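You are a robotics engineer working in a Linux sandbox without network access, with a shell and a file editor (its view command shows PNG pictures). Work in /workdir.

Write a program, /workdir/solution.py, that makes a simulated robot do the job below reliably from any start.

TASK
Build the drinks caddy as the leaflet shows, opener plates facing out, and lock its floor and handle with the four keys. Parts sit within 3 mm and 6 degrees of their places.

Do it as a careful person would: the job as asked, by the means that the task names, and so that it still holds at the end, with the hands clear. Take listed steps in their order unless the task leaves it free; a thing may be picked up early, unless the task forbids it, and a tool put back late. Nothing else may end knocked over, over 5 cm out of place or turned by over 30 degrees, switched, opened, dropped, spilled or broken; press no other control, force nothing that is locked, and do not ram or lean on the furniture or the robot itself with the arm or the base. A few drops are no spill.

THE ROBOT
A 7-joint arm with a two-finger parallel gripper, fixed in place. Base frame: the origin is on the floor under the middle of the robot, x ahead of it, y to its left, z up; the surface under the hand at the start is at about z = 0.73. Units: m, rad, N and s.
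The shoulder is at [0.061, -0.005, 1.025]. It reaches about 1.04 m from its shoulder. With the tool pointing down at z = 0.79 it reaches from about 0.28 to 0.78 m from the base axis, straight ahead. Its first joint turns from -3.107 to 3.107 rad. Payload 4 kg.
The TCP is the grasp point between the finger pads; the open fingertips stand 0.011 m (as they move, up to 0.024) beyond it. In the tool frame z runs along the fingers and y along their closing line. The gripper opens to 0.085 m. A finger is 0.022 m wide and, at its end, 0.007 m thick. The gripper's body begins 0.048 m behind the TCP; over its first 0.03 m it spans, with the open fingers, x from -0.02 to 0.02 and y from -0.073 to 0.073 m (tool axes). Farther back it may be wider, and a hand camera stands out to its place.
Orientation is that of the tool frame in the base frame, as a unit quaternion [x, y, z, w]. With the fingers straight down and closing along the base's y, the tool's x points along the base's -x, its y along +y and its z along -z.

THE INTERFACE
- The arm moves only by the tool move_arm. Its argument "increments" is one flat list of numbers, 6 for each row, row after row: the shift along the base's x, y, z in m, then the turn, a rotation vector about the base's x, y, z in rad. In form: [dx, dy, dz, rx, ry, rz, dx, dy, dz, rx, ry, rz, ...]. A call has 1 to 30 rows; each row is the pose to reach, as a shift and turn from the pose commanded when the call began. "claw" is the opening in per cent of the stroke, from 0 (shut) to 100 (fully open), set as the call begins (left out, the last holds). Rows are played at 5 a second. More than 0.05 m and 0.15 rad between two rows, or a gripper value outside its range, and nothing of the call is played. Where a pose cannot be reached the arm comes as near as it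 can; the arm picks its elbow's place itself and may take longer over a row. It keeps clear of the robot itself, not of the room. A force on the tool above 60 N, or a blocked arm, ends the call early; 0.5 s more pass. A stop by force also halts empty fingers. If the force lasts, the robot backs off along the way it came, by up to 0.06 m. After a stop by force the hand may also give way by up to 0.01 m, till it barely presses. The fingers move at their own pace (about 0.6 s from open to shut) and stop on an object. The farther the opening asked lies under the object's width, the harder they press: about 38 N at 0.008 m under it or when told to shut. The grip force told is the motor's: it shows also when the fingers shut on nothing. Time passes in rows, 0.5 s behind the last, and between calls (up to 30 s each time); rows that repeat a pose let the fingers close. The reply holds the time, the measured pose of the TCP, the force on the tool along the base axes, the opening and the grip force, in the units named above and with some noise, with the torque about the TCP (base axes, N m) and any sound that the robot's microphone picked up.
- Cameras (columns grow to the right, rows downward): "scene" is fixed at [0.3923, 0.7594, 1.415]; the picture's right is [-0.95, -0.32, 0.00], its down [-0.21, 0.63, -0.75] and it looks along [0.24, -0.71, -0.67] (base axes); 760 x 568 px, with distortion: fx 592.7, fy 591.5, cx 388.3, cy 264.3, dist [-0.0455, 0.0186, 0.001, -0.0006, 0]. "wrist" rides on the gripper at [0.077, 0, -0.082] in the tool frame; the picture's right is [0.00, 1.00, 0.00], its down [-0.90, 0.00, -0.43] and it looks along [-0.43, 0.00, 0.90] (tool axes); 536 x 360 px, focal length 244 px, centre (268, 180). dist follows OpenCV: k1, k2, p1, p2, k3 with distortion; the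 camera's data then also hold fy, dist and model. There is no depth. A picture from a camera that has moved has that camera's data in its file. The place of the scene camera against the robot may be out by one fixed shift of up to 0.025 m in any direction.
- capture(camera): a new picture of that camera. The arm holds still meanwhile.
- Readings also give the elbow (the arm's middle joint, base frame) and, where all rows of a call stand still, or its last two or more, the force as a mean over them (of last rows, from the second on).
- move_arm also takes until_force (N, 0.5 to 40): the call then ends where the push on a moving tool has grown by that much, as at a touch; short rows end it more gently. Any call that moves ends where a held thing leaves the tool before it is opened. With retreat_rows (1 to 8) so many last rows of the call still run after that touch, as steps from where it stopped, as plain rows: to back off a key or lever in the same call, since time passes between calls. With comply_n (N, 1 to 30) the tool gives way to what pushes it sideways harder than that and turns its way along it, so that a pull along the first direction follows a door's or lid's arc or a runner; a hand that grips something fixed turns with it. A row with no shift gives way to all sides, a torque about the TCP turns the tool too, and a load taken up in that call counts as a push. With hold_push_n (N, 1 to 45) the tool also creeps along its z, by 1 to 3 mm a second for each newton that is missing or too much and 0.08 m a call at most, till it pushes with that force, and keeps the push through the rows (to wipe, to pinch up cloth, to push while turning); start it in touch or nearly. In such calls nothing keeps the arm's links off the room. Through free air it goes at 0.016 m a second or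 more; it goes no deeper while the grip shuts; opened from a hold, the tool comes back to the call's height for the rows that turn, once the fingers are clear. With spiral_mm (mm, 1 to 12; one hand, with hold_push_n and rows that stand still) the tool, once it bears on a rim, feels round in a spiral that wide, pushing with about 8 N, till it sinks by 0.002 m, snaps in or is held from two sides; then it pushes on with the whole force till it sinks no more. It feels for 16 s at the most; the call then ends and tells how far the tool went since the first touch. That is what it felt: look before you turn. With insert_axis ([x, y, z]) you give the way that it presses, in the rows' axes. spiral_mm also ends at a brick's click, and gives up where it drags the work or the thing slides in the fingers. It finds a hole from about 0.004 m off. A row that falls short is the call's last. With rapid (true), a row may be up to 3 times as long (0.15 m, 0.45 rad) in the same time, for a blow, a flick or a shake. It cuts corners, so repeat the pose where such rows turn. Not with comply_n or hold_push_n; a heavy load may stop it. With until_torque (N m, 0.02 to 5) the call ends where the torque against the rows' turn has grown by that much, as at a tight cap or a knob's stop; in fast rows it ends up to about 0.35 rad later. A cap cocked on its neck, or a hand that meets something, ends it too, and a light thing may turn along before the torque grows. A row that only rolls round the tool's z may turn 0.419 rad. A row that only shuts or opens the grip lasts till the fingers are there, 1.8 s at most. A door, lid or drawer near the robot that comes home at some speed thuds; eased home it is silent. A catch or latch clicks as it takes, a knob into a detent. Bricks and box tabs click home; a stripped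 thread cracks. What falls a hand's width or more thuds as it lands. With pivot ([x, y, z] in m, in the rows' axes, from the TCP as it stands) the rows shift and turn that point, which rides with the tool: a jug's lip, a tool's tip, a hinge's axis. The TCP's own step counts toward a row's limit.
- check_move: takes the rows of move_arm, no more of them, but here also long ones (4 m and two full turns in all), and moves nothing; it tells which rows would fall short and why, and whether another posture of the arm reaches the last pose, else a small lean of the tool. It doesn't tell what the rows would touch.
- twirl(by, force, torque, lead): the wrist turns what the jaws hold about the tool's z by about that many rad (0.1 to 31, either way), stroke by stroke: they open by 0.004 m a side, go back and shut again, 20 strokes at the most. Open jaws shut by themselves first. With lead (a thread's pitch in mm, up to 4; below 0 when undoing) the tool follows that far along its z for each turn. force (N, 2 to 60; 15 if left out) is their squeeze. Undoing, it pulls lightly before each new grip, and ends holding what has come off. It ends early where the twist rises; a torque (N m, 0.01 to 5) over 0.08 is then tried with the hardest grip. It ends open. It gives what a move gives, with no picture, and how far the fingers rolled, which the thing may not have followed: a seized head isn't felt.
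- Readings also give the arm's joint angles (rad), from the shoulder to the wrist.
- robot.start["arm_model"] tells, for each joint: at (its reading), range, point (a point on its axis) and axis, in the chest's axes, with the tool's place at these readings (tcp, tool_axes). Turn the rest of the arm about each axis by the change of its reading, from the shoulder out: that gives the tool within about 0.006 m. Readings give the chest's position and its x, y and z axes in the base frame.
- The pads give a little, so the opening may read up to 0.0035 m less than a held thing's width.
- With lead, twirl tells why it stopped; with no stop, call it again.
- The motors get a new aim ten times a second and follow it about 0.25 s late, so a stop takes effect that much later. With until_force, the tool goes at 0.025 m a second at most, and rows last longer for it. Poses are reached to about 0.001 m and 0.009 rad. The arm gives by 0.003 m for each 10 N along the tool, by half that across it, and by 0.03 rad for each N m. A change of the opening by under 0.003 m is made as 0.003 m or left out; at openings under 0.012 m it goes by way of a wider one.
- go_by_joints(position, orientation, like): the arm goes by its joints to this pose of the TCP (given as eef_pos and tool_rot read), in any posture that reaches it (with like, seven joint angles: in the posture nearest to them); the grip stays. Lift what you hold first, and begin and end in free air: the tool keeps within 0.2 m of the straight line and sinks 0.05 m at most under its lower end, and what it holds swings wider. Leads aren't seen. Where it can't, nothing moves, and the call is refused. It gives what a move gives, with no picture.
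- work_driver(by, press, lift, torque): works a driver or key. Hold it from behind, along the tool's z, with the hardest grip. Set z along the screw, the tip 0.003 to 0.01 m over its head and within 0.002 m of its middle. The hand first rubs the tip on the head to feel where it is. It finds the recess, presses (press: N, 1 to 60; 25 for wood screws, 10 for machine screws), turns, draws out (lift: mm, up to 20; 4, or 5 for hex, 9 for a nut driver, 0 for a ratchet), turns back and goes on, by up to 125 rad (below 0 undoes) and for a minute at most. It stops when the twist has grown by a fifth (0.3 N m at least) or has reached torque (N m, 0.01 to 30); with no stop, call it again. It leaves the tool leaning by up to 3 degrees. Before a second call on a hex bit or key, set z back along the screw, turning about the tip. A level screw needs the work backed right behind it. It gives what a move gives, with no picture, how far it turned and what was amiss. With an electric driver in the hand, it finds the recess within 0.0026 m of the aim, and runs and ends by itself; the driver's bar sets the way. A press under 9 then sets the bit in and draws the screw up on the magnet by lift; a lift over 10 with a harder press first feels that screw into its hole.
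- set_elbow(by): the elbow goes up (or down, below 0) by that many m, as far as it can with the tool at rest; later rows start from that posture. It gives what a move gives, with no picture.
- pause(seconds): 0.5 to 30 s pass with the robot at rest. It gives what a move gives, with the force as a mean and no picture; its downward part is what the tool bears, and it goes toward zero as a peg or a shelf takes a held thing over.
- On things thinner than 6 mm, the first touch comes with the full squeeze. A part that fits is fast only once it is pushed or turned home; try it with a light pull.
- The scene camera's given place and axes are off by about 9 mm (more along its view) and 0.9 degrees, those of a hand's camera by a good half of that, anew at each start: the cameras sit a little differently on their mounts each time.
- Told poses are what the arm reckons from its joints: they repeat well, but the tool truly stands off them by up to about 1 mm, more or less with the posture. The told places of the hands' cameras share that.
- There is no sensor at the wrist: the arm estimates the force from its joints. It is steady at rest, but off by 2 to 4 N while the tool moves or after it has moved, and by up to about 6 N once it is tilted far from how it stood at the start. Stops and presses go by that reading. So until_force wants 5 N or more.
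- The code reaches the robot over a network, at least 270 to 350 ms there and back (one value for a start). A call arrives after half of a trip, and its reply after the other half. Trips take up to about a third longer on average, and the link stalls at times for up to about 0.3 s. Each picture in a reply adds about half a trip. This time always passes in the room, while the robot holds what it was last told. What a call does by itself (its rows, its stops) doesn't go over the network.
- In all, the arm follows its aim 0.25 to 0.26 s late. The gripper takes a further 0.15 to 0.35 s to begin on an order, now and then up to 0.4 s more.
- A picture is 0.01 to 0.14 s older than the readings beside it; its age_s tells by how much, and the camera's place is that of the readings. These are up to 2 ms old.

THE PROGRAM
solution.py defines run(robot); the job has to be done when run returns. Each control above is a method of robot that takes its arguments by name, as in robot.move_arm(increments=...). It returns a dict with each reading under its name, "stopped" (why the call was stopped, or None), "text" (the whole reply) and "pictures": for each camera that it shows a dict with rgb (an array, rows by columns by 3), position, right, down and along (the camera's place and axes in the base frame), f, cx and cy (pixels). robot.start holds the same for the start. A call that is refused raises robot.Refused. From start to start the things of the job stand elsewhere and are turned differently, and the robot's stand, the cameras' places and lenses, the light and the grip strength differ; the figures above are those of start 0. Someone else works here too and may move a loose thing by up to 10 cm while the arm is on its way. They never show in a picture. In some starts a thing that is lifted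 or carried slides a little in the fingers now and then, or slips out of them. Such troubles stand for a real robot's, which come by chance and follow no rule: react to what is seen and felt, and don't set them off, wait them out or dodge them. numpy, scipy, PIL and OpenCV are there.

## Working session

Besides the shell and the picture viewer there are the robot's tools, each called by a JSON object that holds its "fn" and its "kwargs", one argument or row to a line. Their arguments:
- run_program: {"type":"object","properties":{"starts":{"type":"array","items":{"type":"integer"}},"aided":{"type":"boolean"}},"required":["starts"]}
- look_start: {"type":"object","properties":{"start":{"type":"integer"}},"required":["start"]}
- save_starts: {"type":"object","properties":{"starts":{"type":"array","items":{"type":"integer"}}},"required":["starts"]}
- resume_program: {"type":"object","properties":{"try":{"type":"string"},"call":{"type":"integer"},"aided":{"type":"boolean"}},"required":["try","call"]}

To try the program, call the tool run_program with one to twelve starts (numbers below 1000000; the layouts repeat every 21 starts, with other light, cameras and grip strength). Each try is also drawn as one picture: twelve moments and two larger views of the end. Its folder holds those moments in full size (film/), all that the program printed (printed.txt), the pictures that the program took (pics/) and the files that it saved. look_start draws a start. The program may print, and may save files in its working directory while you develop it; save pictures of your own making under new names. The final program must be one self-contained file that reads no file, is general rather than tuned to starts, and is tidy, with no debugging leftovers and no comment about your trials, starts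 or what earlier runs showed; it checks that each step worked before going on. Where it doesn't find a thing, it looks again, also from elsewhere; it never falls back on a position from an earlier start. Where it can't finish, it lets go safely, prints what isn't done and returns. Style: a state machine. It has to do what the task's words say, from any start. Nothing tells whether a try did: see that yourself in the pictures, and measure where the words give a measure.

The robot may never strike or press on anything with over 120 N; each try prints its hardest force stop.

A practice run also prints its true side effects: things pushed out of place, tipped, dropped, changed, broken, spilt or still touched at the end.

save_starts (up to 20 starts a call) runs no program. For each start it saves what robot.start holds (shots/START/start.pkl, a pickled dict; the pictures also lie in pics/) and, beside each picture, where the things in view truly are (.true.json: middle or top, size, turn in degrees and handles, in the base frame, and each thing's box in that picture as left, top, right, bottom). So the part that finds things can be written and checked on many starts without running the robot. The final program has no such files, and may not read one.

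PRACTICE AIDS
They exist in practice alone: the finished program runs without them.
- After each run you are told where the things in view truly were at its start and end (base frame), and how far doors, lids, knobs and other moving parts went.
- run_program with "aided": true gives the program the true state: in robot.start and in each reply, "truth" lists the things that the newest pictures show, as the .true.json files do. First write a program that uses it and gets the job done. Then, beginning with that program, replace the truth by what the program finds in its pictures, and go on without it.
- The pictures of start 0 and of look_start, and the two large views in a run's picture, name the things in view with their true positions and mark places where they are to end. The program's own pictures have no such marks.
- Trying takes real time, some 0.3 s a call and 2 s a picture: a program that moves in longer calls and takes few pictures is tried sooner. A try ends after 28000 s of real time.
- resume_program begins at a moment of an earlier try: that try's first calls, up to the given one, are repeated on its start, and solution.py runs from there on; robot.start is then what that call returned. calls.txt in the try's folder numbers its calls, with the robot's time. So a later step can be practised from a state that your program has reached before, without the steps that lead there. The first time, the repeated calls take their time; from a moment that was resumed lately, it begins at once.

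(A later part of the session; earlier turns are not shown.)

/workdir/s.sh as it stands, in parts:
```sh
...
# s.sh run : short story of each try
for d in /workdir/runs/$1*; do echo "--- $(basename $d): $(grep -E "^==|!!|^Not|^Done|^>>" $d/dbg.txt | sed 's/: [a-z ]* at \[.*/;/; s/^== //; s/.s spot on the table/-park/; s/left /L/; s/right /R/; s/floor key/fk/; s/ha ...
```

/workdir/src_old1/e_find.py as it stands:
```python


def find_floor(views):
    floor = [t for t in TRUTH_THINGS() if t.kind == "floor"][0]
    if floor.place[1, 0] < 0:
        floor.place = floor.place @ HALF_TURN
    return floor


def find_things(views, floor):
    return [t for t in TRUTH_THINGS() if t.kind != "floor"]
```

```bash
cd /workdir && cat src/d_plan.py
```

```text
# ---------------------------------------------------------------- grips and seats

ENOUGH, PLENTY = 3.0, 9.0
SILL, DECK, HOVER = 172.5, 24, 32


class Grip:
    """A way to hold a part. `cost` tells, in millimetres of clearance, how much less it is liked."""

    def __init__(self, width, point, toward, tilt=0, roll=0, cost=0.0, spare=18, approach=40.0, frame=np.eye(4)):
        self.width, self.cost, self.approach = width, cost, approach
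        self.wide, self.loose = round(width + spare), round(width + min(spare, 9))
        self.tool = frame @ grasp(point, toward, tilt, roll, width)
        self.start = frame @ shift(z=approach) @ inv(frame) @ self.tool


def key_grip(tilt, cost):
    """Across the head, with the pads set outward so that they stay off the end."""
    return Grip(28, (11 * np.cos(tilt * DEG) - 4, 0, 23.5 + 11 * np.sin(abs(tilt) * DEG)), 0, tilt, cost=cost, spare=14)


END_GRIPS = [Grip(18, (0, 0, 165), toward, tilt, cost=abs(tilt) / 5, approach=60)
             for toward in (90, -90) for tilt in (0, 10, 20, -10)]
SIDE_GRIPS = [Grip(8, (0, along * sense, 48), 90 * sense, tilt, cost=abs(tilt) / 5 + abs(along - 16) / 8)
              for sense in (1, -1) for along in (16, 28, 0) for tilt in (0, 12, -10)]
CROSS_GRIPS = [Grip(6, (0, along * sense, 29), 90 * sense, tilt, cost=abs(tilt) / 5 + abs(along - 22) / 8)
               for sense in (1, -1) for along in (22, 0) for tilt in (0, 12, 24)]
SHORT_GRIPS = [Grip(6, (0, along * sense, 36), 90 * sense, tilt, cost=abs(along - 20) / 4)
               for sense in (1, -1) for along, tilt in ((20, 12), (20, 9), (25, 15))]
LOW_KEY_GRIPS = [key_grip(tilt, cost) for tilt, cost in ((-27, 0), (-24, 0.5), (-31, 0.5))]
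HIGH_KEY_GRIPS = [key_grip(tilt, abs(tilt + 10) / 8) for tilt in (-10, 0, -20, -30)]
THREAD_GRIPS = [Grip(26, (-26, 0, 1.5 + 11 * np.sin(tilt * DEG)), 0, tilt, cost=(44 - tilt) / 8, spare=12)
                for tilt in (44, 34, 24)]
PUSH_GRIPS = [Grip(26, (50, 0, 5), 0, tilt, spare=12) for tilt in (18, 10)]
CENTRE_GRIPS = [Grip(26, (0, 0, 5), toward, 10, spare=12) for toward in (0, 180)]
DRAG_GRIPS = [Grip(50, (along, 0, 8), toward, tilt, cost=abs(tilt) / 5, spare=14)
              for along in (98, -98) for toward in (0, 180) for tilt in (0, -15, 15)]
PARK_GRIPS = {
    "key": [Grip(width, (0, 0, height), toward, tilt, cost=abs(tilt) / 8 + toward / 90 + (height - 24) / 4, spare=14)
            for width, toward in ((28, 0), (11, 90)) for tilt in (0, -18, 18, -32, 32) for height in (24, 31)],
    "handle": [Grip(26, (along, 0, 7.5), 0, 0, roll, cost=abs(roll) / 4 + abs(along) / 30, spare=12)
               for along in (0, 40, -40) for roll in (0, 8, -8, 14, -14)],
}
SEAT_GRIPS = {"key": LOW_KEY_GRIPS, "handle": THREAD_GRIPS, "end": END_GRIPS, "side": SIDE_GRIPS,
              "cross divider": CROSS_GRIPS, "short divider": SHORT_GRIPS}


def bar_grips(rest, low, high, depth, spare):
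    """Grips for a lying end, on the bar between its rim and a hole; one finger goes into the hole."""
    frame = shift(z=(low + high) / 2) @ pose(rotation=RESTS["end"][rest][:3, :3].T)
    return [Grip(high - low, (0, 0, 9 - depth), toward, spare=spare, frame=frame) for toward in (90, -90)]


@lru_cache(maxsize=None)
def turning_grips(kind, rest):
    """Grips across the axis about which a fallen part turns to its next rest; the hand leans before and after.

    An end is too wide for that, and is taken by the bar over its hole."""
    if kind == "end":
        return bar_grips(rest, 191.7, 212, 16.5, 7)
    grips, then = [], RESTS[kind][NEXT_REST[kind][rest]][2]
    for up in [(RESTS[kind][rest] @ flip)[2] for flip in flips(kind)]:
        frame = pose(rotation=np.c_[then[:3], np.cross(up[:3], then[:3]), up[:3]])
        points = apply(inv(frame), SHAPES[kind].solids[0][1]) / MM
        low, high = points.min(0), points.max(0)
        for tilt, inset in [(45, 30), (35, 30), (55, 30)] + [(45, 8), (55, 4)] * (kind in BOARDS):
            point = np.maximum((low + high) / 2, high - (inset, np.inf, 30))
            sin, cos = np.sin(tilt * DEG), np.cos(tilt * DEG)
            lowest = (1.5 + 11 * cos - then[3] / MM, -np.inf, 1.5 + 11 * sin - up[3] / MM)
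            tip = np.maximum(point - 8 * np.array([sin, 0, cos]), lowest)
            grips += [Grip(high[1] - low[1], tip, toward, tilt * sense, cost=(abs(tilt - 45) + 30 - inset) / 6, spare=12, frame=frame)
                      for toward, sense in ((0, -1), (180, 1))]
    return grips


@lru_cache(maxsize=None)
def shifting_grips(kind, rest):
    """Grips from above for a fallen part that first has to go to a better spot."""
    if kind == "end":
        return turning_grips(kind, rest) + bar_grips(rest, 0, 11.5, 12, 5) if rest else END_GRIPS
    size, grips = np.ptp(apply(RESTS[kind][rest], body(kind).cloud), axis=0) / MM, []
    for axis, toward in ((1, 0), (1, 180), (0, 90), (0, -90)):
        for along in (0, 0.28, -0.28) if size[1 - axis] > 100 else (0,):
            for tilt in (0, 20, -20) if size[axis] < 75 else ():
                point = np.r_[np.roll((along * size[1 - axis], 0), 1 - axis), max(1.5 + 11 * np.sin(abs(tilt) * DEG), size[2] - 24)]
                grips.append(Grip(size[axis], point, toward, tilt, cost=abs(tilt) / 8 + size[axis] / 20 + 6 * abs(along),
                                  spare=12, frame=inv(RESTS[kind][rest])))
    return grips


def straight(first, last, pace):
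    """Rows of an insertion. Each gives the depth, two sideways offsets (mm) and a pitch (degrees)."""
    return [(depth, 0, 0, 0) for depth in np.linspace(first, last, int(np.ceil(abs(last - first) / pace)) + 1)[1:]]


def swaying(first, mouth, last, across, along):
    """Rows that go slowly and in circles through the mouth of an opening."""
    share = np.linspace(0, 1, 46)
    size, angle = np.interp(share, (0, 0.15, 0.5, 0.9, 1), (0, 0.6, 1, 1, 0)), share * 10 * np.pi
    circles = zip(mouth - 1.5 + 6 * share, across * size * np.cos(angle), along * size * np.sin(angle), 0 * share)
    return straight(first, mouth - 1.5, 2) + list(circles) + straight(mouth + 4.5, last, 2)


def creeping(first, last, radius=1.4):
    """A slow advance in circles that swell and shrink, so that an end that leans along is set free again."""
    swells = int(np.ceil(abs(last - first) / 5))
    share = np.linspace(0, 1, 27 * swells + 1)[1:]
    size, angle = radius * np.abs(np.sin(share * swells * np.pi)), share * swells * 7.5 * np.pi
    return list(zip(first + (last - first) * share, size * np.cos(angle), size * np.sin(angle), 0 * share))


def corner_by_corner():
    """A side goes in pitched: one corner finds its groove, and is pushed deep into it while the other finds its own."""
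    rows = swaying(0, 5, 10, 2.5, 0) + swaying(10, 15.4, 30, 2.5, 0)
    return [(depth, across, np.interp(depth, (0, 2, 10, 13.5, 20, 26), (0, 3, 3, -2.5, -2.5, 0)),
             np.interp(depth, (0, 1.5, 22, 30), (0, 4, 4, 0))) for depth, across, _, _ in rows]


class Seat:
    """A part's way home: its poses in the caddy's frame, of which the last two bound the insertion.

    `stages` hold the rows that take the part through each opening on that last stretch."""

    def __init__(self, name, kind, manner, home, steps, grips, side=1, stages=()):
        self.name, self.kind, self.manner, self.grips, self.stages = name, kind, manner, grips, stages
        self.mirror = np.eye(4) if side > 0 else HALF_TURN
        self.home = self.mirror @ home
        self.way = [self.mirror @ step @ home for step in steps]


def end_askew(hand, depth, aside, angle):
    """An end whose mortise has its leading wall (on the side `hand`) at `depth` and `aside` of the tenon's flank."""
    return shift(depth, hand * (25 + aside)) @ spin(z=hand * angle) @ shift(9, -hand * 25.5)


def end_seat(name, side, hand):
    outside = end_askew(hand, 117, 3.5, 9) @ shift(-77)
    seat = Seat(name, "end", "slide", shift(77), [raised(outside, HOVER), outside, shift()], END_GRIPS, side)
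    seat.hand = hand
    return seat


def table_seat(kind, place, grips):
    return Seat(f"{kind}'s spot on the table", kind, "park", place, [shift(z=HOVER), shift()], grips)


PUSH_SEATS = [Seat("handle", "handle", "push", shift(z=SILL), [shift(x, 0, 0.6) for x in (-77, -48, 0)], PUSH_GRIPS, side)
              for side in (1, -1)]


def leaflet_steps():
    """The leaflet's steps in order; each lists the seats of which one is to be filled."""
    home, along = shift(), spin(z=90)
    sides = {"left": 1, "right": -1}
    key_way = [shift(14, 0, 38), shift(0, 0, 26), home]
    nose_down = shift(-77, 0, SILL + 9.6) @ spin(y=2) @ shift(z=-9)
    steps = [[end_seat(f"{name} end", side, hand) for hand in (1, -1)] for name, side in sides.items()]
    steps += [[Seat(f"{name} floor key", "key", "press", shift(92.5, 0, 2), key_way, LOW_KEY_GRIPS, side,
                    [swaying(0, 4, 15, 0.5, 2.2)])] for name, side in sides.items()]
    steps += [[Seat(f"{name} side", "side", "lower", shift(0, 72, 24) @ along, [shift(z=96), shift(z=86), home],
                    SIDE_GRIPS, side, [corner_by_corner()])] for name, side in (("far", -1), ("near", 1))]
    halving = [swaying(0, 4, 15, 2.1, 2.1), swaying(15, 28, 34, 2.1, 2.1)]
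    steps.append([Seat("cross divider", "cross divider", "lower", shift(z=48), [shift(z=66), shift(z=52), home],
                       CROSS_GRIPS, 1, halving)])
    steps.append([Seat("short divider", "short divider", "drop", shift(z=48) @ along,
                       [shift(z=64) @ spin(z=askew), shift(z=52), shift(z=18)], SHORT_GRIPS, 1, halving)
                  for askew in (20, -20)])
    steps.append([Seat("handle's first end", "handle", "thread", shift(-77, 0, SILL),
                       [nose_down @ shift(x) @ shift(77, 0, -SILL) for x in (-140, -125, 0)], THREAD_GRIPS, side) for side in (1, -1)])
    steps.append(PUSH_SEATS)
    centring = [Seat("handle's middle", "handle", "centre", shift(z=SILL), [home, home], CENTRE_GRIPS)]
    for name, side in sides.items():
        steps += [centring, [Seat(f"{name} handle key", "key", "lower", shift(93, 0, SILL - 4), key_way, HIGH_KEY_GRIPS, side,
                                  [swaying(0, 4, 15, 1.9, 1.9)])]]
    return steps + [centring]


STEPS = leaflet_steps()
RIDER_SEATS = [seat for seat, in STEPS[-4:]]


@lru_cache(maxsize=None)
def body(kind):
    return Solids([Thing(kind, np.eye(4))])


def pick_margin(space, place, grip, least=-np.inf):
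    tools = [place @ grip.tool, place @ grip.start]
    margin = min(reach_margin(tools[0]) + 2, reach_margin(tools[1]) + 8)
    return margin if margin < least else min(margin, space.sweep(bare_hand(grip.wide), tools, least))


def put_margin(space, kind, way, grip, least=-np.inf):
    tools = [place @ grip.tool for place in way]
    margin = min(reach_margin(tool) for tool in tools)
    if margin < least:
        return margin
    margin = min([margin] + [space.far.gap(body(kind), place) / MM for place in way])
    return margin if margin < least else min(margin, space.sweep(bare_hand(grip.loose), tools, least))


class Errand:
    """One part, taken with one grip (from its other side if `flip` is a half turn) to one seat."""

    def __init__(self, part, flip, grip, seat, merit=0.0):
        self.part, self.flip, self.grip, self.seat, self.merit = part, flip, grip, seat, merit


def space_to_pick(part, things, built):
    """The space around a part; the hand may come close to the caddy where the part is in it."""
    inside = Solids(built).gap(body(part.kind), part.place) < 5 * MM
    return Space([t for t in things if t is not part], [t for t in built if inside and t is not part])


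def best_errand(parts, seats, frame, things, built, enough=ENOUGH):
    """The errand with the most room for the hand, or None if none has enough."""
    best = None
    for part in parts:
        putting = Space([t for t in things if t is not part], [t for t in built if t is not part])
        picking = space_to_pick(part, things, built)
        for seat in seats:
            way = [frame @ place for place in seat.way]
            for grip in sorted(seat.grips, key=lambda g: g.cost):
                least = max(enough, best.merit + grip.cost) if best else enough
                put = min(put_margin(putting, part.kind, way, grip, least), PLENTY) if least < PLENTY else 0
                for flip in flips(part.kind) if put > least else []:
                    place = part.place @ flip
                    if seat.manner == "push" and max(apart(place, way[0])) > 70:
                        continue
                    margin = min(put, pick_margin(picking, place, grip, least))
                    twists = sum(abs(attitude(p @ grip.tool)[2]) for p in (place, way[-1]))
                    merit = margin - grip.cost - 0.2 * twists - apart(place, way[0])[0] / 400
                    if margin > enough and (best is None or merit > best.merit):
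                        best = Errand(part, flip, grip, seat, merit)
    return best


# ---------------------------------------------------------------- what to do next

WORK_ZONE = Shape().solid(2, rectangle(-165, 165, -86, 86), 0, 60)


class Bench:
    """What stands where on the table, and which steps of the leaflet are left."""

    def __init__(self):
        self.steps = list(STEPS)
        self.things, self.built = [], []
        self.ground, self.site = None, None

    @property
    def frame(self):
        return self.built[0].place

    def others(self, *things):
        return [t for t in self.things if t not in things]

    def fitted(self, kind):
        return [t for t in self.built if t.kind == kind]

    def riders(self):
        """The handle and its keys, which can slide together in the ends."""
        return [t for t in self.built if t.place[2, 3] > TABLE + 0.1]

    def home_riders(self):
        """Takes the handle and its keys to be in their very places; returns them."""
        for thing in self.riders():
            homes = [self.frame @ seat.home for seat in RIDER_SEATS if seat.kind == thing.kind]
            thing.place = min(homes, key=lambda home: apart(home, thing.place)[0])
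        return self.riders()

    def seated(self, seat, place):
        """A pose of a seat in the base frame; the handle's keys go with the handle, which can slide."""
        slack = [t.place[:2, 3] - self.frame[:2, 3] for t in self.fitted("handle") if seat.kind == "key"]
        return pose(np.r_[sum(slack, np.zeros(2)), 0]) @ self.frame @ place

    def loose(self, *kinds):
        return [t for t in self.things if t.kind in kinds and t not in self.built]

    def next_errand(self):
        """Stands up what has fallen, clears the work zone, draws the floor to a good site, then follows the leaflet."""
        if len(self.built) > 1:
            self.site = self.frame
        elif self.site is None:
            self.site = self._pick_site()
        return self._righting() or self._clearing() or self._dragging() or self._building()

    def _righting(self):
        fallen = [part for part in self.loose(*SEAT_GRIPS) if is_fallen(part)]
        for enough in (ENOUGH, 0.5, -3):
            for part in sorted(fallen, key=lambda t: -Solids([t]).cloud[:, 2].mean()):
                rests = sorted(range(len(RESTS[part.kind])), key=partial(lean, part))
                for rest in [rest for rest in rests if lean(part, rest) < 75]:
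                    errand = (rest and self._parking(part, NEXT_REST[part.kind][rest], turning_grips(part.kind, rest), max(enough, 0.5))
                              or self._parking(part, rest, shifting_grips(part.kind, rest), enough))
                    if errand:
                        return errand
        if fallen:
            raise Trouble(f"there is no way to stand the fallen {fallen[0].kind} up")
        return None

    def _clearing(self):
        for part in self.loose(*PARK_GRIPS):
            grips = THREAD_GRIPS if part.kind == "handle" else PARK_GRIPS["key"]
            if part.parkings < 3 and not self._well_placed(part, part.place, grips, ENOUGH):
                errand = self._parking(part, 0, PARK_GRIPS[part.kind])
                if errand:
                    return errand
        return None

    def _dragging(self):
        if max(apart(self.frame, self.site)) < 4:
            return None
        errand = self._drag_to(self.site, self.things)
        if errand is None:
            raise Trouble("there is no room to draw the floor to its site")
        return errand

    def _building(self):
        seats = self.steps[0]
        kind = seats[0].kind
        parts = self.fitted(kind) if seats[0].manner in ("push", "centre") else self.loose(kind)
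        if kind in ("end", "side") and parts:
            parts = [min(parts, key=lambda t: apart(t.place, self.frame @ seats[0].home)[0])]
        errand = best_errand(parts, seats, self.frame, self.things, self.built)
        for part in parts:
            if errand is None and part in self.loose(*PARK_GRIPS) and not self._takers(part, seats[0].grips):
                errand = self._parking(part, 0, PARK_GRIPS[kind])
        errand = errand or best_errand(parts, seats, self.frame, self.things, self.built, 0.5)
        if errand is None:
            raise Trouble(f"there is no way to bring the {seats[0].name} to its place")
        return errand

    def _drag_to(self, site, things):
        steps = [inv(self.frame) @ p for p in [self.frame] + between(self.frame, site, 0.02, 0.1)]
        seat = Seat("floor's site", "floor", "drag", shift(), steps, DRAG_GRIPS)
        return best_errand(self.built, [seat], self.frame, things, self.built)

    def _pick_site(self):
        """The nearest place for the floor at which every step is in reach and has room."""
        fixed = [t for t in self.things if t.kind not in PARK_GRIPS or not self._takers(t, PARK_GRIPS[t.kind])]
        spread = np.arange(-90, 91, 15)
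        moves = sorted(((x, y, yaw) for x in spread for y in spread for yaw in (0, -7, 7, -14, 14)),
                       key=lambda m: np.hypot(m[0], m[1]) + 3 * abs(m[2]))
        for need, drift in ((ENOUGH + 2.5, 4), (ENOUGH + 0.5, 4), (ENOUGH + 0.5, 2), (ENOUGH + 0.5, 0)):
            for x, y, yaw in moves:
                site = shift(x, y) @ self.frame @ spin(z=yaw)
                if self._workable(site, fixed, need, drift) and (not (x or y or yaw) or self._drag_to(site, fixed)):
                    return site
        raise Trouble("there is no place with room to build the caddy")

    def _workable(self, site, fixed, need, drift):
        """Tries each step against reach and the things that stay; the caddy itself leaves room for the hand.

        The floor's keys must stay in reach if the ends, in going on, turn the floor by `drift` degrees and shift it."""
        for (seat,), x, yaw in product(self.steps[2:4], (-2 * drift, 2 * drift), (-drift, drift)):
            if all(reach_margin(site @ shift(x) @ spin(z=yaw) @ seat.way[0] @ grip.tool) < ENOUGH for grip in seat.grips):
                return False
        for seats in self.steps[2:4] + self.steps[:2] + self.steps[4:]:
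            around = [t for t in fixed if t.kind not in ("floor", "end", seats[0].kind)]
            space = Space(around)
            for frame in [site] + [site @ shift(-6)] * (seats is self.steps[1]):
                if not any(put_margin(space, seat.kind, [frame @ p for p in seat.way], grip, need) >= need
                           for seat in seats for grip in seat.grips):
                    return False
        return True

    def _finished_space(self, part):
        """The space around a loose part once the caddy stands."""
        caddy = [Thing("floor", self.site)] + [Thing(seats[0].kind, self.site @ seats[0].home) for seats in STEPS[:8]]
        return Space(caddy + self.others(part, *self.built))

    def _well_placed(self, part, place, grips, need, for_now=False):
        """Whether a part can be taken with one of some grips: at once, or out of the work zone when its turn comes."""
        zones = Solids([Thing("zone", p, WORK_ZONE) for p in (self.site, self.frame)])
        if not for_now and zones.gap(body(part.kind), place) / MM < need + 2:
            return False
        space = Space(self.others(part)) if for_now else self._finished_space(part)
        return any(pick_margin(space, place @ flip, grip, need) > need for grip in grips for flip in flips(part.kind))

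    def _spots(self, part, rest=0, room=15):
        """Bare places on the table with `room` millimetres all round, the nearest first."""
        around, spots = Solids(self.others(part)), self.ground.spots
        for x, y in spots[np.argsort(np.linalg.norm(spots - part.place[:2, 3], axis=1))]:
            for yaw in np.r_[np.arctan2(y, x) / DEG + np.array([0, 90, 180, -90, 45, -45, 135, -135]), 90, -90] * DEG:
                place = on_table(x, y, yaw) @ RESTS[part.kind][rest]
                if self.ground.bare(part.kind, place) and around.gap(body(part.kind), place, room * MM) >= room * MM:
                    yield place

    def _deck_spots(self, part, rest):
        """Places on top of the floor, for an end that lies flat."""
        around, ways = Solids(self.others(part, self.built[0])), range(-40, 41, 20)
        for x, y, yaw in sorted(product(ways, ways, range(0, 360, 30)), key=lambda spot: np.hypot(*spot[:2])):
            place = self.frame @ shift(x, y, DECK) @ spin(z=yaw) @ shift(18 * RESTS["end"][rest][0, 2]) @ RESTS["end"][rest]
            if part.kind == "end" and rest and around.gap(body("end"), place) > 5 * MM:
                yield place

    def _takers(self, part, grips, enough=ENOUGH):
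        """Those of some grips with which a part can be taken from where it is."""
        space = space_to_pick(part, self.things, self.built)
        return [g for g in grips if any(pick_margin(space, part.place @ flip, g, enough) > enough for flip in flips(part.kind))]

    def _parking(self, part, rest, grips, enough=ENOUGH):
        """An errand that puts a part down in some rest, at a spot from which it can be taken on."""
        grips = self._takers(part, grips, enough)
        later = turning_grips(part.kind, rest) if rest else SEAT_GRIPS[part.kind]
        for need in (PLENTY, ENOUGH + 2) if grips else ():
            for place in chain(self._spots(part, rest, 30 if rest and need == PLENTY else 15), self._deck_spots(part, rest)):
                if self._well_placed(part, place, later, need, rest > 0):
                    seats = [table_seat(part.kind, inv(self.frame) @ place, grips)]
                    errand = best_errand([part], seats, self.frame, self.things, self.built, enough)
                    if errand and self._room_for(part, place, errand.grip):
                        return errand
        return None

    def _room_for(self, part, place, grip):
        space = Space(self.others(part, *self.built[:1]), self.built[:1])
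        return put_margin(space, part.kind, [raised(place, HOVER), place], grip, ENOUGH + 2) > ENOUGH + 2

    def resting_spot(self, part, rest, grips):
        """A place to stand a held part, with room for the hand at each of some grips."""
        for room in (50, 30, 15):
            for place in self._spots(part, rest, room):
                if all(self._room_for(part, place, grip) for grip in grips):
                    return place
        raise Trouble(f"there is no room to put the {part.kind} down")
```

```bash
cd /workdir && cat src/e_find.py
```

```text
# ---------------------------------------------------------------- finding things

CELL = 2 * MM
CORNER, CELLS = np.array([0.2, -0.55]), (420, 660)
STOCK = {"leaflet": 1, "rack": 2, "end": 2, "side": 2, "cross divider": 1, "short divider": 1, "handle": 1, "key block": 1, "key": 4}
FIXTURES, DARK = ("leaflet", "rack", "key block"), ("key", "cross divider")
SURE, CERTAIN = 0.55, 0.78
TUMBLES = np.diag([MM] * 3 + [DEG / 2] * 3)
SLIDES = TUMBLES[[0, 1, 5]]


def ramp(value, low, high):
    return np.clip((value - low) / (high - low), 0, 1)


def tones(rgb):
    """Warmth (red against blue), ruddiness (red and blue against green) and brightness of colours."""
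    return np.log(rgb + 6) @ np.array([[1, 1, 1 / 3], [0, -2, 1 / 3], [-1, 1, 1 / 3]], np.float32)


def middle(thing):
    cloud = body(thing.kind).cloud
    return apply(thing.place, (cloud.min(0) + cloud.max(0)) / 2)


def spread(places, count, room):
    """The first of some places, passing over those within `room` millimetres and degrees of an earlier one."""
    taken = []
    for place in places:
        if len(taken) < count and all(max(apart(place, other)) > room for other in taken):
            taken.append(place)
    return taken


def silhouette(view, clouds, grow):
    """The pixels that some convex clouds of points cover, and those within `grow` of them."""
    mask = np.zeros(view.rgb.shape[:2], np.uint8)
    for points in clouds:
        points = points[apply(inv(view.camera), points)[:, 2] > 4 * MM]
        if len(points) > 2:
            cv2.fillConvexPoly(mask, cv2.convexHull(np.rint(view.project(points)).astype(np.int32)), 1)
    return cv2.dilate(mask, np.ones((2 * grow + 1,) * 2, np.uint8)) > 0


@lru_cache(maxsize=None)
def stencil(kind, rest, height, yaw):
    """Weights that favour a thing's section at some height, and an empty ring around it."""
    solids = Solids([Thing(kind, spin(z=yaw) @ RESTS[kind][rest])])
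    half = int(np.abs(solids.cloud[:, :2]).max() / CELL) + 9
    grid = np.mgrid[-half:half + 1, -half:half + 1].transpose(1, 2, 0) * CELL
    points = np.dstack([grid, np.full(grid.shape[:2], height)])
    outside = np.min([(points @ planes[:, :3].T - planes[:, 3]).max(2) for planes in solids.planes], 0) / MM
    inner = ramp(outside, 0.5, -1.5) * (outside > -25)
    ring = ramp(cv2.distanceTransform((outside > 0).astype(np.uint8), cv2.DIST_L2, 5), 1, 2.5) * (outside < 12)
    return (inner / inner.sum() - ring / ring.sum()).astype(np.float32)


class Survey:
    """Pictures from several places. A thing's section at some height must have its colour in all of them."""

    def __init__(self, views, things=(), ground=None):
        self.views, self.astray = views, ground.astray if ground else 0
        self.clear = [~silhouette(view, view.blinds.points, 7) for view in views]
        colours = [tones(view.rgb) for view in views]
        solids, points = Solids(things), np.mgrid[0.36:0.7:0.01, -0.15:0.45:0.01, TABLE:TABLE:1j].reshape(3, -1).T
        ground = np.vstack([view.read(view.project(points)[None], colour)[0][view.sees(points, solids)]
                            for view, colour in zip(views, colours)])
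        table = np.median(ground, 0)
        for width in (0.15, 0.08, 0.04, 0.03):
            table = np.median(ground[np.abs(ground - table)[:, :2].max(1) < width], 0)
        self.tones = [colour - table.astype(np.float32) for colour in colours]

    def likeness(self, kind):
        """For each picture, how well each pixel's colour suits a kind of thing."""
        maps = []
        for view, tone in zip(self.views, self.tones):
            warmth, ruddiness, brightness = np.moveaxis(tone, 2, 0)
            warm, pale = ramp(warmth, 0.07, 0.2), np.maximum(ramp(brightness, 0.22, 0.34), ramp(view.rgb[..., 1], 228, 244))
            if kind == "table":
                maps.append(ramp(np.abs(tone[..., :2]).max(2), 0.1, 0.05) * ramp(np.abs(brightness), 0.55, 0.4))
            elif kind == "leaflet":
                maps.append(np.maximum(np.maximum(pale, ramp(brightness, 0.1, 0.25) * ramp(warmth, 0.02, 0.07)), warm / 2))
            elif kind in DARK:
                maps.append(warm * ramp(ruddiness, -0.07, -0.01) * (1 - pale))
            else:
                maps.append(np.maximum(warm, pale))
        return maps

    def evidence(self, kind, known, aloft=False):
        """The same, with NaN where the hand or a known thing is in the way.

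        Flat things do not hide what lies `aloft`: it shows against racks by its hue, and against pale wood by half."""
        dull = [t for t in known if aloft and t.kind in ("rack", "key block")]
        pale = [t for t in known if aloft and t.kind in ("floor", "handle") and t.place[2, 3] < TABLE + 0.02]
        clouds = [Solids(things).points for things in (dull, pale, [t for t in known if t not in dull + pale])]
        images = []
        for view, clear, tone, like in zip(self.views, self.clear, self.tones, self.likeness(kind)):
            on_dull, on_pale, hidden = (silhouette(view, points, 2) for points in clouds)
            like = np.where(on_dull, like * ramp(np.abs(cv2.blur(tone[..., 1], (3, 3))), 0.03, 0.06), like)
            like = np.where(on_pale & (kind not in DARK), np.minimum(like, 0.5), like)
            images.append(np.where(clear & ~hidden, like, np.nan).astype(np.float32))
        return images

    def layers(self, images, height):
        """The pictures laid on a level plane; what they do not show is NaN."""
        corners = np.array([(0, 0), (0, 100), (100, 100), (100, 0)], np.float32) + 200
        points = np.c_[CORNER + corners[:, ::-1] * CELL, np.full(4, TABLE + height)]
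        out = []
        for view, image in zip(self.views, images):
            local = apply(inv(view.camera), points)
            focal = view.focal * view.lens.zoom
            plane = np.linalg.lstsq(np.c_[corners, np.ones(4)], np.c_[local[:, :2] * focal + local[:, 2:] * view.centre, local[:, 2]], rcond=None)[0].T
            layer = cv2.warpPerspective(image, plane, CELLS[::-1], flags=cv2.INTER_LINEAR | cv2.WARP_INVERSE_MAP, borderValue=np.nan)
            rows, columns = np.ogrid[:CELLS[0], :CELLS[1]]
            out.append(np.where(plane[2, 0] * columns + plane[2, 1] * rows + plane[2, 2] > 0.02, layer, np.nan))
        return np.array(out)

    def candidates(self, kind, rest, known, count, base=0.0):
        """The best places for a thing, each with the share of its section that the pictures bear out."""
        images = self.evidence(kind, known, base > 0.02)
        top = apply(RESTS[kind][rest], body(kind).cloud)[:, 2].max()
        heights = np.array([0.5, 0.75] if top > 0.1 else [0.35, 0.85] if top > 0.03 else [0.75]) * top
        hulls = []
        for height in heights:
            layers = self.layers(images, base + height)
            seen = np.isfinite(layers).sum(0)
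            least = np.take_along_axis(np.sort(layers, 0), seen[None] // 7, 0)[0]
            hulls.append((np.nan_to_num(least) * np.minimum(0.5 + 0.2 * seen, 1)).astype(np.float32))
        yaws = np.arange(0, 360 if rest else 180, 15 if kind == "key" else 5)
        scores = np.array([sum(cv2.filter2D(hull, -1, stencil(kind, rest, height, yaw)) for hull, height in zip(hulls, heights))
                           for yaw in yaws]) / len(heights)
        best, found = scores.max(0) - np.float32(0.4) * self.astray, []
        for _ in range(count):
            cell = np.unravel_index(best.argmax(), best.shape)
            place = on_table(*(CORNER + np.array(cell) * CELL), yaws[scores[:, cell[0], cell[1]].argmax()] * DEG)
            for flip in [np.eye(4)] + [HALF_TURN] * (rest in (1, 2)):
                found.append((best[cell], pose((0, 0, base)) @ place @ flip @ RESTS[kind][rest]))
            cv2.circle(best, (int(cell[1]), int(cell[0])), 8, -1.0, -1)
        return found

    def outlines(self, group, seeds, known, steps=SLIDES, room=85):
        """Places near some seeds, the best first, at which a group of things covers the most pixels of its colour."""
        gains = [cv2.resize(np.nan_to_num(2 * image - 1), None, fx=1 / 3, fy=1 / 3, interpolation=cv2.INTER_AREA)
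                 for image in self.evidence(group[0].kind, known, steps is TUMBLES)]
        corners = [points[ConvexHull(points).vertices] for points in Solids(group).points]
        cloud, cuts = np.vstack(corners), np.cumsum([len(c) for c in corners])[:-1]

        def gain(place):
            total, points = 0.0, apply(place, cloud)
            for view, image in zip(self.views, gains):
                mask = np.zeros(image.shape, np.uint8)
                for pixels in np.split(np.clip((view.project(points) - 1) * 16 / 3, -1e5, 1e5).astype(np.int32), cuts):
                    cv2.fillConvexPoly(mask, cv2.convexHull(pixels), 1, shift=4)
                total += np.vdot(image, mask)
            return total

        def climb(place, sizes):
            best = gain(place)
            for step in [from_step(step * sense * size) for size in sizes for step in steps for sense in (1, -1)]:
                while (value := gain(place @ step)) > best:
                    best, place = value, place @ step
            return best, place

        tries = [climb(seed, (24, 12, 12)) for seed in spread(sorted(seeds, key=gain, reverse=True), 40, room)]
        for place in spread([place for _, place in sorted(tries, key=lambda t: -t[0])], 16, room * 0.7):
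            yield climb(place, (6, 6, 3, 3, 1.5))[1]

    def agreement(self, thing, others):
        """How much better a thing's colour fills its outline than the ring around that."""
        sums = np.array([[1.4, 2.0], [0.0, 2.0]])
        clouds = Solids([thing]).points
        for view, image in zip(self.views, self.evidence(thing.kind, others, np.vstack(clouds)[:, 2].min() > TABLE + 0.02)):
            inner, ring = silhouette(view, clouds, 0), silhouette(view, clouds, 5) & ~silhouette(view, clouds, 2)
            decided = np.abs(2 * image - 1)
            sums += [[np.nansum((image * decided)[part]), np.nansum(decided[part])] for part in (inner, ring)]
        return sums[0, 0] / sums[0, 1] - sums[1, 0] / sums[1, 1]

    def verdict(self, thing, fit, others):
        """How sure a fitted thing is, from 0 to 1; its place must not be that of another."""
        taken = any(np.linalg.norm(middle(thing) - middle(other)) < 9 * MM for other in others)
        return 0.0 if taken else (fit.score + self.agreement(thing, others)) / 2

    def rate(self, thing, others, yaws=(0,)):
        """Fits a thing where it rests, and gives the verdict on it."""
        fit = fit_on_table(self.views, [thing], others, [(0, 0, 0, 0, 0, yaw) for yaw in yaws])
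        fit.adopt()
        return self.verdict(thing, fit, others)

    def tone_at(self, place, face, others, slant=0.0):
        """The median tone at some points of a board's face, in the pictures that show it at some slant; NaN if none does."""
        solids, points, seen = Solids(others), apply(place, face), []
        for view, tone in zip(self.views, self.tones):
            eye = apply(inv(place), view.camera[:3, 3]) - face.mean(0)
            if abs(eye[0]) > slant * np.linalg.norm(eye):
                seen += list(view.read(view.project(points)[None], tone)[0][view.sees(points, solids)])
        return np.median(seen, 0) if len(seen) > 5 else np.full(3, np.nan)

    def face_out(self, end, others):
        """Turns an end's pose round if the grey opener plate is on the other face; returns False if neither face is seen."""
        plate = np.mgrid[11.5:11.5:1j, -12:13:4, 120:147:4].reshape(3, -1).T * MM
        wood = np.mgrid[9.5:9.5:1j, -30:31:60, 104:147:3].reshape(3, -1).T * MM
        greyness = [np.subtract(*(self.tone_at(end.place @ flip, face, others + [end], 0.25)[0] for face in (wood, plate)))
                    for flip in (np.eye(4), HALF_TURN)]
        print("      plate", np.round(greyness, 2))
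        if np.argmax(np.nan_to_num(greyness, nan=0.16)):
            end.place = end.place @ HALF_TURN
        return np.isfinite(greyness).any()

    def find_part(self, kind, known):
        """A part in a rack, in any rest on the table or on top of something flat, or leaning on other things."""
        slot = RACK_SLOTS.get(kind.split()[-1])
        places = [(0.0, t.place @ slot) for t in known if t.kind == "rack" and slot is not None]
        best, seeds = (0.0, None), []
        for base in (0, 24 * MM):
            for rest in range(len(RESTS[kind])):
                found = self.candidates(kind, rest, known, 2, base)
                places += [(0.04 * (rest > 0), place) for score, place in found if score > 0.35]
                seeds += found
            for doubt, place in places:
                thing = Thing(kind, place)
                rating = self.rate(thing, known, (0, -14, 14) if kind == "key" else (0,)) - doubt
                print("      try", kind, round(rating, 2), place[:3, 3], place[2, :3])
                best = max(best, (rating, thing), key=lambda b: b[0])
            if best[0] > (SURE if kind == "key" else CERTAIN):
                break
            places = []
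        if kind != "key" and (best[0] < CERTAIN or is_fallen(best[1])):
            best = max(best, self.find_leaning(kind, [place for _, place in seeds], known), key=lambda b: b[0])
        return [best[1]] if best[0] > SURE and (kind != "end" or self.face_out(best[1], known)) else []

    def find_leaning(self, kind, places, known):
        """The rating and the pose of a part that lies in any way near one of some places."""
        centre, others = pose(middle(Thing(kind, np.eye(4)))), Solids(known)
        tips = [(0, 0)] + [(size * x, size * y) for size in (20, 45) for x, y in ((1, 0), (-1, 0), (0, 1), (0, -1))]
        seeds = [stepped(place @ centre, np.r_[0, 0, 0.01, place[:3, 1] * a * DEG + place[:3, 2] * b * DEG]) for place in places for a, b in tips]
        best = (0.0, None)
        for frame in self.outlines([Thing(kind, inv(centre))], seeds, known, TUMBLES, 15):
            thing = Thing(kind, frame @ inv(centre))
            for search in ({0: 8, 4: 6, 5: 6}, {1: 6, 2: 6, 3: 4}, {0: 4, 4: 3, 5: 3}):
                fit = Fit(self.views, [thing], others, thing.place @ centre, [3] * 6, search)
                thing = fit.moved()[0]
            sunk = max(TABLE - Solids([thing]).cloud[:, 2].min(), -others.gap(body(kind), thing.place)) / MM
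            rating = self.verdict(thing, fit, known) - 0.06 - 0.3 * ramp(sunk, 3, 15)
            print("      try", kind, round(rating, 2), round(fit.score, 2), fit.count, round(sunk), thing.place[:3, 3], thing.place[2, :3])
            best = max(best, (rating, thing), key=lambda b: b[0])
        return best

    def find_group(self, group, seeds, known, enough):
        """A tall group of things on the table, given in its own frame, as it stands near one of some seeds."""
        for place in self.outlines(group, seeds, known):
            fit = fit_on_table(self.views, [Thing(t.kind, place @ t.place) for t in group], known)
            if fit.score > enough and fit.count > 100:
                fit.adopt()
                return fit.things
        return []

    def find_leaflet(self, known):
        seeds = [on_table(x, y, 0) for x in np.arange(0.5, 1, 0.05) for y in np.arange(-0.3, 0.61, 0.1)]
        leaflet = Thing("leaflet", np.eye(4))
        leaflet.place = next(self.outlines([leaflet], seeds, known))
        return [leaflet] if self.rate(leaflet, known) > SURE - 0.15 else []

    def find_rack(self, known):
        """A full rack; its divider is told by colour, and the end's outer face by the grey opener plate."""
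        full = [Thing(kind, shift(52) @ RACK_SLOTS[kind.split()[-1]]) for kind in ("end", "side", "short divider")]
        full.append(Thing("rack", shift(52)))
        likely = [place[:2, 3] for _, place in self.candidates("end", 0, known, 12, 8 * MM)]
        for spots in (likely, np.mgrid[0.42:0.85:0.06, -0.35:0.62:0.06].reshape(2, -1).T):
            group = self.find_group(full, [on_table(x, y, yaw * DEG) for x, y in spots for yaw in range(0, 360, 30)], known, 0.7)
            if group:
                break
        else:
            return []
        end, _, divider, _ = group
        face = np.mgrid[0:0:1j, -55:56:10, 30:45:7].reshape(3, -1).T * MM
        if self.tone_at(divider.place, face, known + group[:2])[1] > 0.08:
            group[2] = Thing("cross divider", divider.place)
        return group if self.face_out(end, known + group[1:]) else []

    def find_caddy(self, built, known):
        """Moves the caddy's parts to where the pictures show them; returns whether they do."""
        fit, frame = fit_on_table(self.views, built, known), built[0].place
        if fit.score > SURE:
            fit.adopt()
            return True
        if len(built) == 1:
            floor = Thing("floor", self.candidates("floor", 0, known, 1)[0][1])
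            floor.place = min((floor.place, floor.place @ HALF_TURN), key=lambda p: apart(p, frame)[1])
            found = [floor] if self.rate(floor, known) > SURE else []
        else:
            seeds = [frame @ shift(x, y) for x in range(-100, 101, 25) for y in range(-100, 101, 25)]
            found = self.find_group([Thing(t.kind, inv(frame) @ t.place) for t in built], seeds, known, SURE)
        for thing, moved in zip(built, found):
            thing.place = moved.place
        return bool(found)

    def ground(self, things):
        """The table top between and just around the things on it, as far as the pictures show nothing else there."""
        layers = self.layers(self.evidence("table", things), 0.0)
        grey = (np.nansum(layers, 0) >= 0.5 * np.isfinite(layers).sum(0)).astype(np.uint8)
        points = Solids(things).cloud
        near, far = (next(t.place[0, 3] for t in things if t.kind == kind) for kind in ("key block", "leaflet"))
        return Ground(cv2.erode(cv2.medianBlur(grey, 9), np.ones((11, 11), np.uint8)),
                      (near - 0.052, points[:, 1].min() - 0.04), (far, points[:, 1].max() + 0.04))


class Ground:
    """Where things may be put down, and the cells that are `astray`: too far off for a part to get there."""

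    def __init__(self, cells, low, high):
        self.cells, self.low, self.high = cells, np.maximum(low, CORNER), np.minimum(high, CORNER + np.subtract(CELLS, 1) * CELL)
        self.spots = np.mgrid[low[0]:high[0]:0.02, low[1]:high[1]:0.02].reshape(2, -1).T
        points = CORNER + np.indices(CELLS).transpose(1, 2, 0) * CELL
        beyond = ((points < self.low - (0.05, 0.15)) | (points > self.high + (0.05, 0.15))).any(2)
        self.astray = beyond | (cv2.dilate(cells, np.ones((21, 21), np.uint8)) == 0)

    def bare(self, kind, place):
        points = apply(place, body(kind).cloud)[:, :2]
        inside = (points > self.low).all() and (points < self.high).all()
        return inside and self.cells[tuple(np.rint((points - CORNER) / CELL).astype(int).T)].all()


def find_floor(views):
    """The floor, with its x toward the robot's left."""
    score, place = Survey(views).candidates("floor", 0, [], 1)[0]
    if score < 0.74:
        raise Trouble("the floor is not to be seen")
    return Thing("floor", place)


def take_stock(bench, views, held):
    """Searches for the things that are missing, and for those that are not in their places; returns the things found anew.

    A thing that is not seen, where a new one covers its place, is taken to be still there."""
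    survey, anew = Survey(views, bench.others(*held), bench.ground), []

    def is_short(kind):
        return sum(t.kind == kind for t in bench.things) < STOCK[kind]

    def search():
        for kind in STOCK:
            finder = {"leaflet": survey.find_leaflet, "rack": survey.find_rack}.get(kind, partial(survey.find_part, kind))
            while is_short(kind) and (found := finder(bench.others(*held))):
                bench.things += found
                anew.extend(found)

    search()
    if not survey.find_caddy(bench.built, bench.others(*bench.built, *held)):
        raise Trouble("the caddy is not to be seen")
    lost = []
    for thing in bench.others(*bench.built, *held, *anew):
        fit = fit_on_table(views, [thing], bench.others(thing, *held))
        if fit.score > 0.72:
            fit.adopt()
        elif thing.kind not in FIXTURES and fit.count > 20:
            bench.things.remove(thing)
            lost.append(thing)
    if lost:
        search()
    for thing in lost:
        if is_short(thing.kind) and Solids(anew).gap(body(thing.kind), thing.place) < 15 * MM:
            bench.things.append(thing)
    for kind in filter(is_short, STOCK):
        raise Trouble(f"the {kind} is not to be seen")
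    bench.ground = bench.ground or survey.ground(bench.things)
    return anew
```

```bash
cd /workdir && for s in 327 334 323 324; do echo "-- $s"; grep -E "^== |seated [0-9]" runs/035_start$s/dbg.txt | sed 's/: [a-z ]* at \[.*//' | tr -s ' ' | grep -A1 -E "side|divider|end" | grep -v "^--" | paste - - | cut -c1-120; done; ls shots | head -3; ls shots/1/pics; head -c 700 shots/1/pics/000_scene.true.json
```

```text
-- 327
== left end	 seated 0.91 0.91 150 [ 0.8 0.4 1. 0.2 -0.3 -0.4]
== right end	 seated 0.9 0.91 137 [ 1.8 -0.8 1.7 -0.3 0.3 0.2]
== far side	 seated 0.98 0.88 136 [-0. -6.8 0.1 1.1 0.1 -0.2]
== near side	 seated 0.98 0.98 189 [-0.1 -1. 1.6 -0.5 0.2 0. ]
== cross divider	 seated 0.99 0.99 170 [ 0.9 0.1 0.5 -0.4 -0.3 -0. ]
== short divider	 seated 0.97 0.97 91 [-0. 1.5 -1.5 -0. -0. -0.1]
== handle's first end	 seated 0.99 0.99 263 [-0.3 -0.2 0.3 -0.1 -0.2 0.1]
-- 334
== left end	 seated 0.81 0.89 149 [ 1.1 1. 0.8 0.2 -0.2 -0.4]
== right end	 seated 0.85 0.87 140 [ 1.5 -0.3 1.3 -0.4 0.4 -0.1]
== far side	 seated 0.97 0.97 142 [ 1.5 -0.8 -0.1 -0.4 -0.9 -0. ]
== near side	 seated 0.91 0.91 142 [-0.5 0.4 -0.2 0.2 0.5 0.3]
== cross divider	 seated 0.95 0.95 160 [-0.2 0.8 -0.2 -0.2 0. 0. ]
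== short divider	 seated 0.97 0.97 82 [-0.1 0.2 -0.8 0. 0. -0.1]
== handle's first end	 seated 0.99 0.99 225 [ 1.2 -0.2 -0.7 -0.2 -0. 0.1]
-- 323
== left end	 seated 0.86 0.87 159 [ 0.7 0.3 0.4 0.2 -0. -0.3]
== right end	 seated 0.89 0.89 232 [ 2.1 -0.3 1.3 -0.5 -0.2 0.3]
== far side	 seated 0.98 0.97 152 [ 0.1 -0.5 -1. 0.4 0.4 -0.4]
== near side	 seated 0.95 0.96 143 [-0.2 -0.5 -0.1 -0.4 0. 0.2]
== cross divider	 seated 0.97 0.97 174 [ 0.1 -0. 0.1 -0.3 -0.2 0.2]
== short divider	 seated 0.97 0.97 104 [ 0.1 0. -4. 0. -0. 0.1]
== handle's first end	 seated 0.84 0.99 240 [-2.1 -0.4 -0.1 -0.2 0.9 -0.3]
-- 324
== left end	 seated 0.91 0.91 156 [0.6 0.8 0.9 0.2 0.1 0.1]
== right end	 seated 0.4 0.91 142 [ 3.7 -0.5 1.1 -0.3 0.2 0.2]
== far side	 seated 0.76 0.81 178 [ 2.9 4.1 8.6 -1.7 -1.3 -0.7]
== near side	 seated 0.99 0.99 165 [-0.1 0.5 0. 0.4 0.4 0.1]
== cross divider	 seated 0.97 0.98 249 [ 0.2 -0.4 1. -0.2 -0.1 -0.1]
== short divider	 seated 0.97 0.97 102 [-0.2 -3.1 3.2 -0. -0. 0.4]
== handle's first end	 seated 0.99 0.99 229 [-0.4 -0.3 -0.2 -0.2 0.3 0.1]
0
1
10
000_scene.json
000_scene.png
000_scene.true.json
000_wrist.json
000_wrist.png
000_wrist.true.json
{"time_s": 0.0, "things": [{"name": "caddy floor", "centre": [0.56, 0.07, 0.742], "size": [0.224, 0.16, 0.024], "yaw": -102.0, "tilt": 0, "foot_top_z": [0.73, 0.754], "box": [356, 254, 442, 334]}, {"name": "caddy end", "centre": [0.49, 0.378, 0.844], "size": [0.018, 0.16, 0.212], "yaw": 89.0, "tilt": 0, "foot_top_z": [0.738, 0.95], "box": [269, 159, 333, 242]}, {"name": "caddy side", "centre": [0.491, 0.434, 0.774], "size": [0.008, 0.15, 0.072], "yaw": -91.0, "tilt": 0, "foot_top_z": [0.738, 0.81], "box": [263, 197, 278, 225]}, {"name": "cross divider", "centre": [0.492, 0.486, 0.762], "size": [0.006, 0.168, 0.048],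 "yaw": -91.0, "tilt": 0, "foot_top_z": [0.738, 0.786], "box": [251, 187, 280
```

```bash
cd /workdir && cat dev/debug.py; cat dev/ed.py; awk 'length>140 {print FILENAME": "FNR": "length}' src/*.py; awk 'length>130' src/*.py | wc -l;  awk 'length>120' src/*.py | wc -l; python -m pyflakes --version; python -m pycodestyle --version
```

```text
# ================================================================ development only
import pickle, time, traceback
np.set_printoptions(precision=2, suppress=True, linewidth=200)
_F=open('dbg.txt','w'); _print=print
def print(*a): _print(*a,file=_F); _F.flush()
LOG = []; TRUTH = {}; JOB = [None]; NCALL = [0]; LAST = [None]
def _kind(n): return n.replace('caddy ','').replace('tusk ','').replace('end rack','rack').replace('board rack','rack')
def _tplace(t):
    k=_kind(t['name']); p=on_table(*t['centre'][:2],t['yaw']*DEG); p[2,3]=t['foot_top_z'][0]
    if t['name']=='end rack': p=p@spin(z=180)
    if k=='leaflet': p=p@spin(z=90)@shift(-96.5)
    return p
def TRUTH_THINGS():
    return [Thing(_kind(t['name']),_tplace(t)) for t in TRUTH.values() if _kind(t['name']) in SHAPES]
class Spy:
    def __init__(s,r): s.r=r; s.start=r.start; s.Refused=r.Refused; s.t=0
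    def rot(s,r):
        R=Rotation.from_quat(r['tool_rot']); d=(R*s.__dict__.get('R',R).inv()).as_rotvec()/DEG; s.R=R; return d.round(1)
    def __getattr__(s,n):
        def f(**k):
            r=getattr(s.r,n)(**k); NCALL[0]+=1
            if NCALL[0]>1000: print('>> too many calls'); raise SystemExit
            if n=='capture':
                LAST[0]=r.get('truth')
                j=JOB[0]
                for t in r.get('truth') or []:
                    if 'yaw' in t and 'size' in t:
                        if j.calibrated and _kind(t['name']) in SHAPES and t['tilt']>20 and t['foot_top_z'][0]<0.76: print(f"    ?? {t['name']} lies at {t['centre']} yaw {t['yaw']} tilt {t['tilt']}")
                        elif j.calibrated and _kind(t['name']) in SHAPES:
                            q=_tplace(t); pc=r['pictures'][k['camera']]
                            tool=pose(pc['position'],np.c_[pc['right'],pc['down'],pc['along']])@inv(CAMERA_MOUNT)
                            d=min([apart(tool@j.hold if j.hold is not None and o is j.errand.part else o.place,q)[0] for o in j.bench.things if o.kind==_kind(t['name'])] or [0])
                            if d>4.5+6*(t['name']=='caddy leaflet')+9*any(o.kind=='short divider' for o in j.bench.built): print(f"    ?? {t['name']} is {d:.0f} mm off the model: {t['centre']} yaw {t['yaw']} tilt {t['tilt']}")
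                LOG.append(dict(picture=r['pictures'][k['camera']],camera=k['camera'],opening=j.arm.opening,mount=j.arm.lens.mount,zoom=j.arm.lens.zoom,truth=r.get('truth'),call=NCALL[0],
                    things=[(t.kind,t.place.copy(),t in j.bench.built) for t in j.bench.things],hold=j.hold,
                    part=j.bench.things.index(j.errand.part) if j.errand and j.errand.part in j.bench.things else None,state=getattr(j,'dbg',''),seat=j.errand and j.errand.seat.name))
                print(f'    [{NCALL[0]}] picture {len(LOG)-1}')
                if j.errand and 'handle' in j.errand.seat.name and j.dbg not in('approach','carry','check'): _relative(('end','handle','key'))
            elif n!='check_move':
                s.t=r['time_s']
                inc=np.reshape(k.get('increments',[0]*6),(-1,6))
                print(f"    [{NCALL[0]}] {r['time_s']:.0f}s {n[:4]} {len(inc)} {inc[-1]/Fit.UNIT} {' '.join(f'{a[0]}{b:.0f}' for a,b in k.items() if a in('claw','until_force'))} -> {r['eef_pos']} R{s.rot(r)} F{r['contact_force']} T{r['ft_torque']} w{r['gripper_width']*1000:.1f} el{r['elbow'][2]:.2f} q{np.round(r['joint angles'][:3],1)} {(r['stopped'] or '')[:60]}")
            return r
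        return f
def _wrap(cls,name):
    f=getattr(cls,name)
    def g(self,*a,**k):
        r=f(self,*a,**k)
        if r is not None and hasattr(r,'score'):
            print(f'    {name} {r.things[0].kind} x{len(r.things)} score {r.score:.2f} n{r.count} off {r.offset}')
            LOG[-1]['after']=[(t.kind,t.place.copy(),t in self.bench.built) for t in self.bench.things]
        return r
    setattr(cls,name,g)
for _n in ('refit','refit_hold'): _wrap(Job,_n)
def _relative(only=None):
    T=[t for t in LAST[0] or [] if 'yaw' in t and 'size' in t]; fl=[t for t in T if t['name']=='caddy floor']
    if not fl: return
    p=_tplace(fl[0]); p=p@HALF_TURN if p[1,0]<0 else p
    o=f"  truth floor {fl[0]['centre']} {fl[0]['yaw']} t{fl[0]['tilt']}:"
    for t in T:
        q=inv(p)@_tplace(t)
        if t is not fl[0] and np.abs(q[:2,3]).max()<0.135 and _kind(t['name']) not in('key block','rack') and (not only or (_kind(t['name']) in only and (t['name']!='tusk key' or q[2,3]>0.1))): o+=f" {_kind(t['name'])}{(q[:3,3]/MM).round(0).astype(int).tolist()}/{heading(q)/DEG:.0f}/t{t['tilt']}"
    print(o)
def _state(name):
    f=getattr(Job,name)
    def g(self):
        self.dbg=name; JOB[0]=self
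        e=self.errand
        print(f"  {name}" if name!='approach' else f"== {e.seat.name}: {e.part.kind} at {e.part.place[:3,3].round(3).tolist()} merit {e.merit:.1f} grip {to_step(e.grip.tool)[:3]/MM} z {e.grip.tool[:3,2]}")
        try: r=f(self)
        except Trouble as t: print('!! trouble in',name,':',t); raise
        except Exception: print('!! CRASH',traceback.format_exc()); raise
        if name in('check','gauge','inspect'): _relative()
        if name=='list_things': print('    stock',[(t.kind,nearest_rest(t)[0],t.place[:3,3].round(3).tolist()) for t in self.bench.things if nearest_rest(t)[0]])
        return r
    setattr(Job,name,g)
for _n in STATES: _state(_n)
_run=run
def run(robot):
    t0=time.process_time()
    try: _run(Spy(robot))
    except SystemExit: pass
    except Exception: _print(traceback.format_exc()[-600:]); print(traceback.format_exc())
    finally:
        for x in LOG: x['picture']=dict(x['picture'],rgb=cv2.imencode('.png',x['picture']['rgb'])[1])
        pickle.dump(LOG,open('log.pkl','wb')); print('cpu',round(time.process_time()-t0))
        _print(''.join(l for l in open('dbg.txt') if l.startswith(('Not','Done','>>')))[-500:])
import re
def sub(f,a,b,n=1):
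    s=open(f).read(); assert s.count(a)>=1,(f,a); open(f,'w').write(s.replace(a,b) if n==0 else s.replace(a,b,n))
def cut(f,a,z,b):
    s=open(f).read(); i=s.index(a); j=s.index(z,i); open(f,'w').write(s[:i]+b+s[j:])
A,B,C,D,E,F=[f'/workdir/src/{x}.py' for x in 'a_geometry b_vision c_arm d_plan e_find f_job'.split()]
src/e_find.py: 114: 151
src/e_find.py: 237: 146
13
45
python3.13: No module named pyflakes
python3.13: No module named pycodestyle
```

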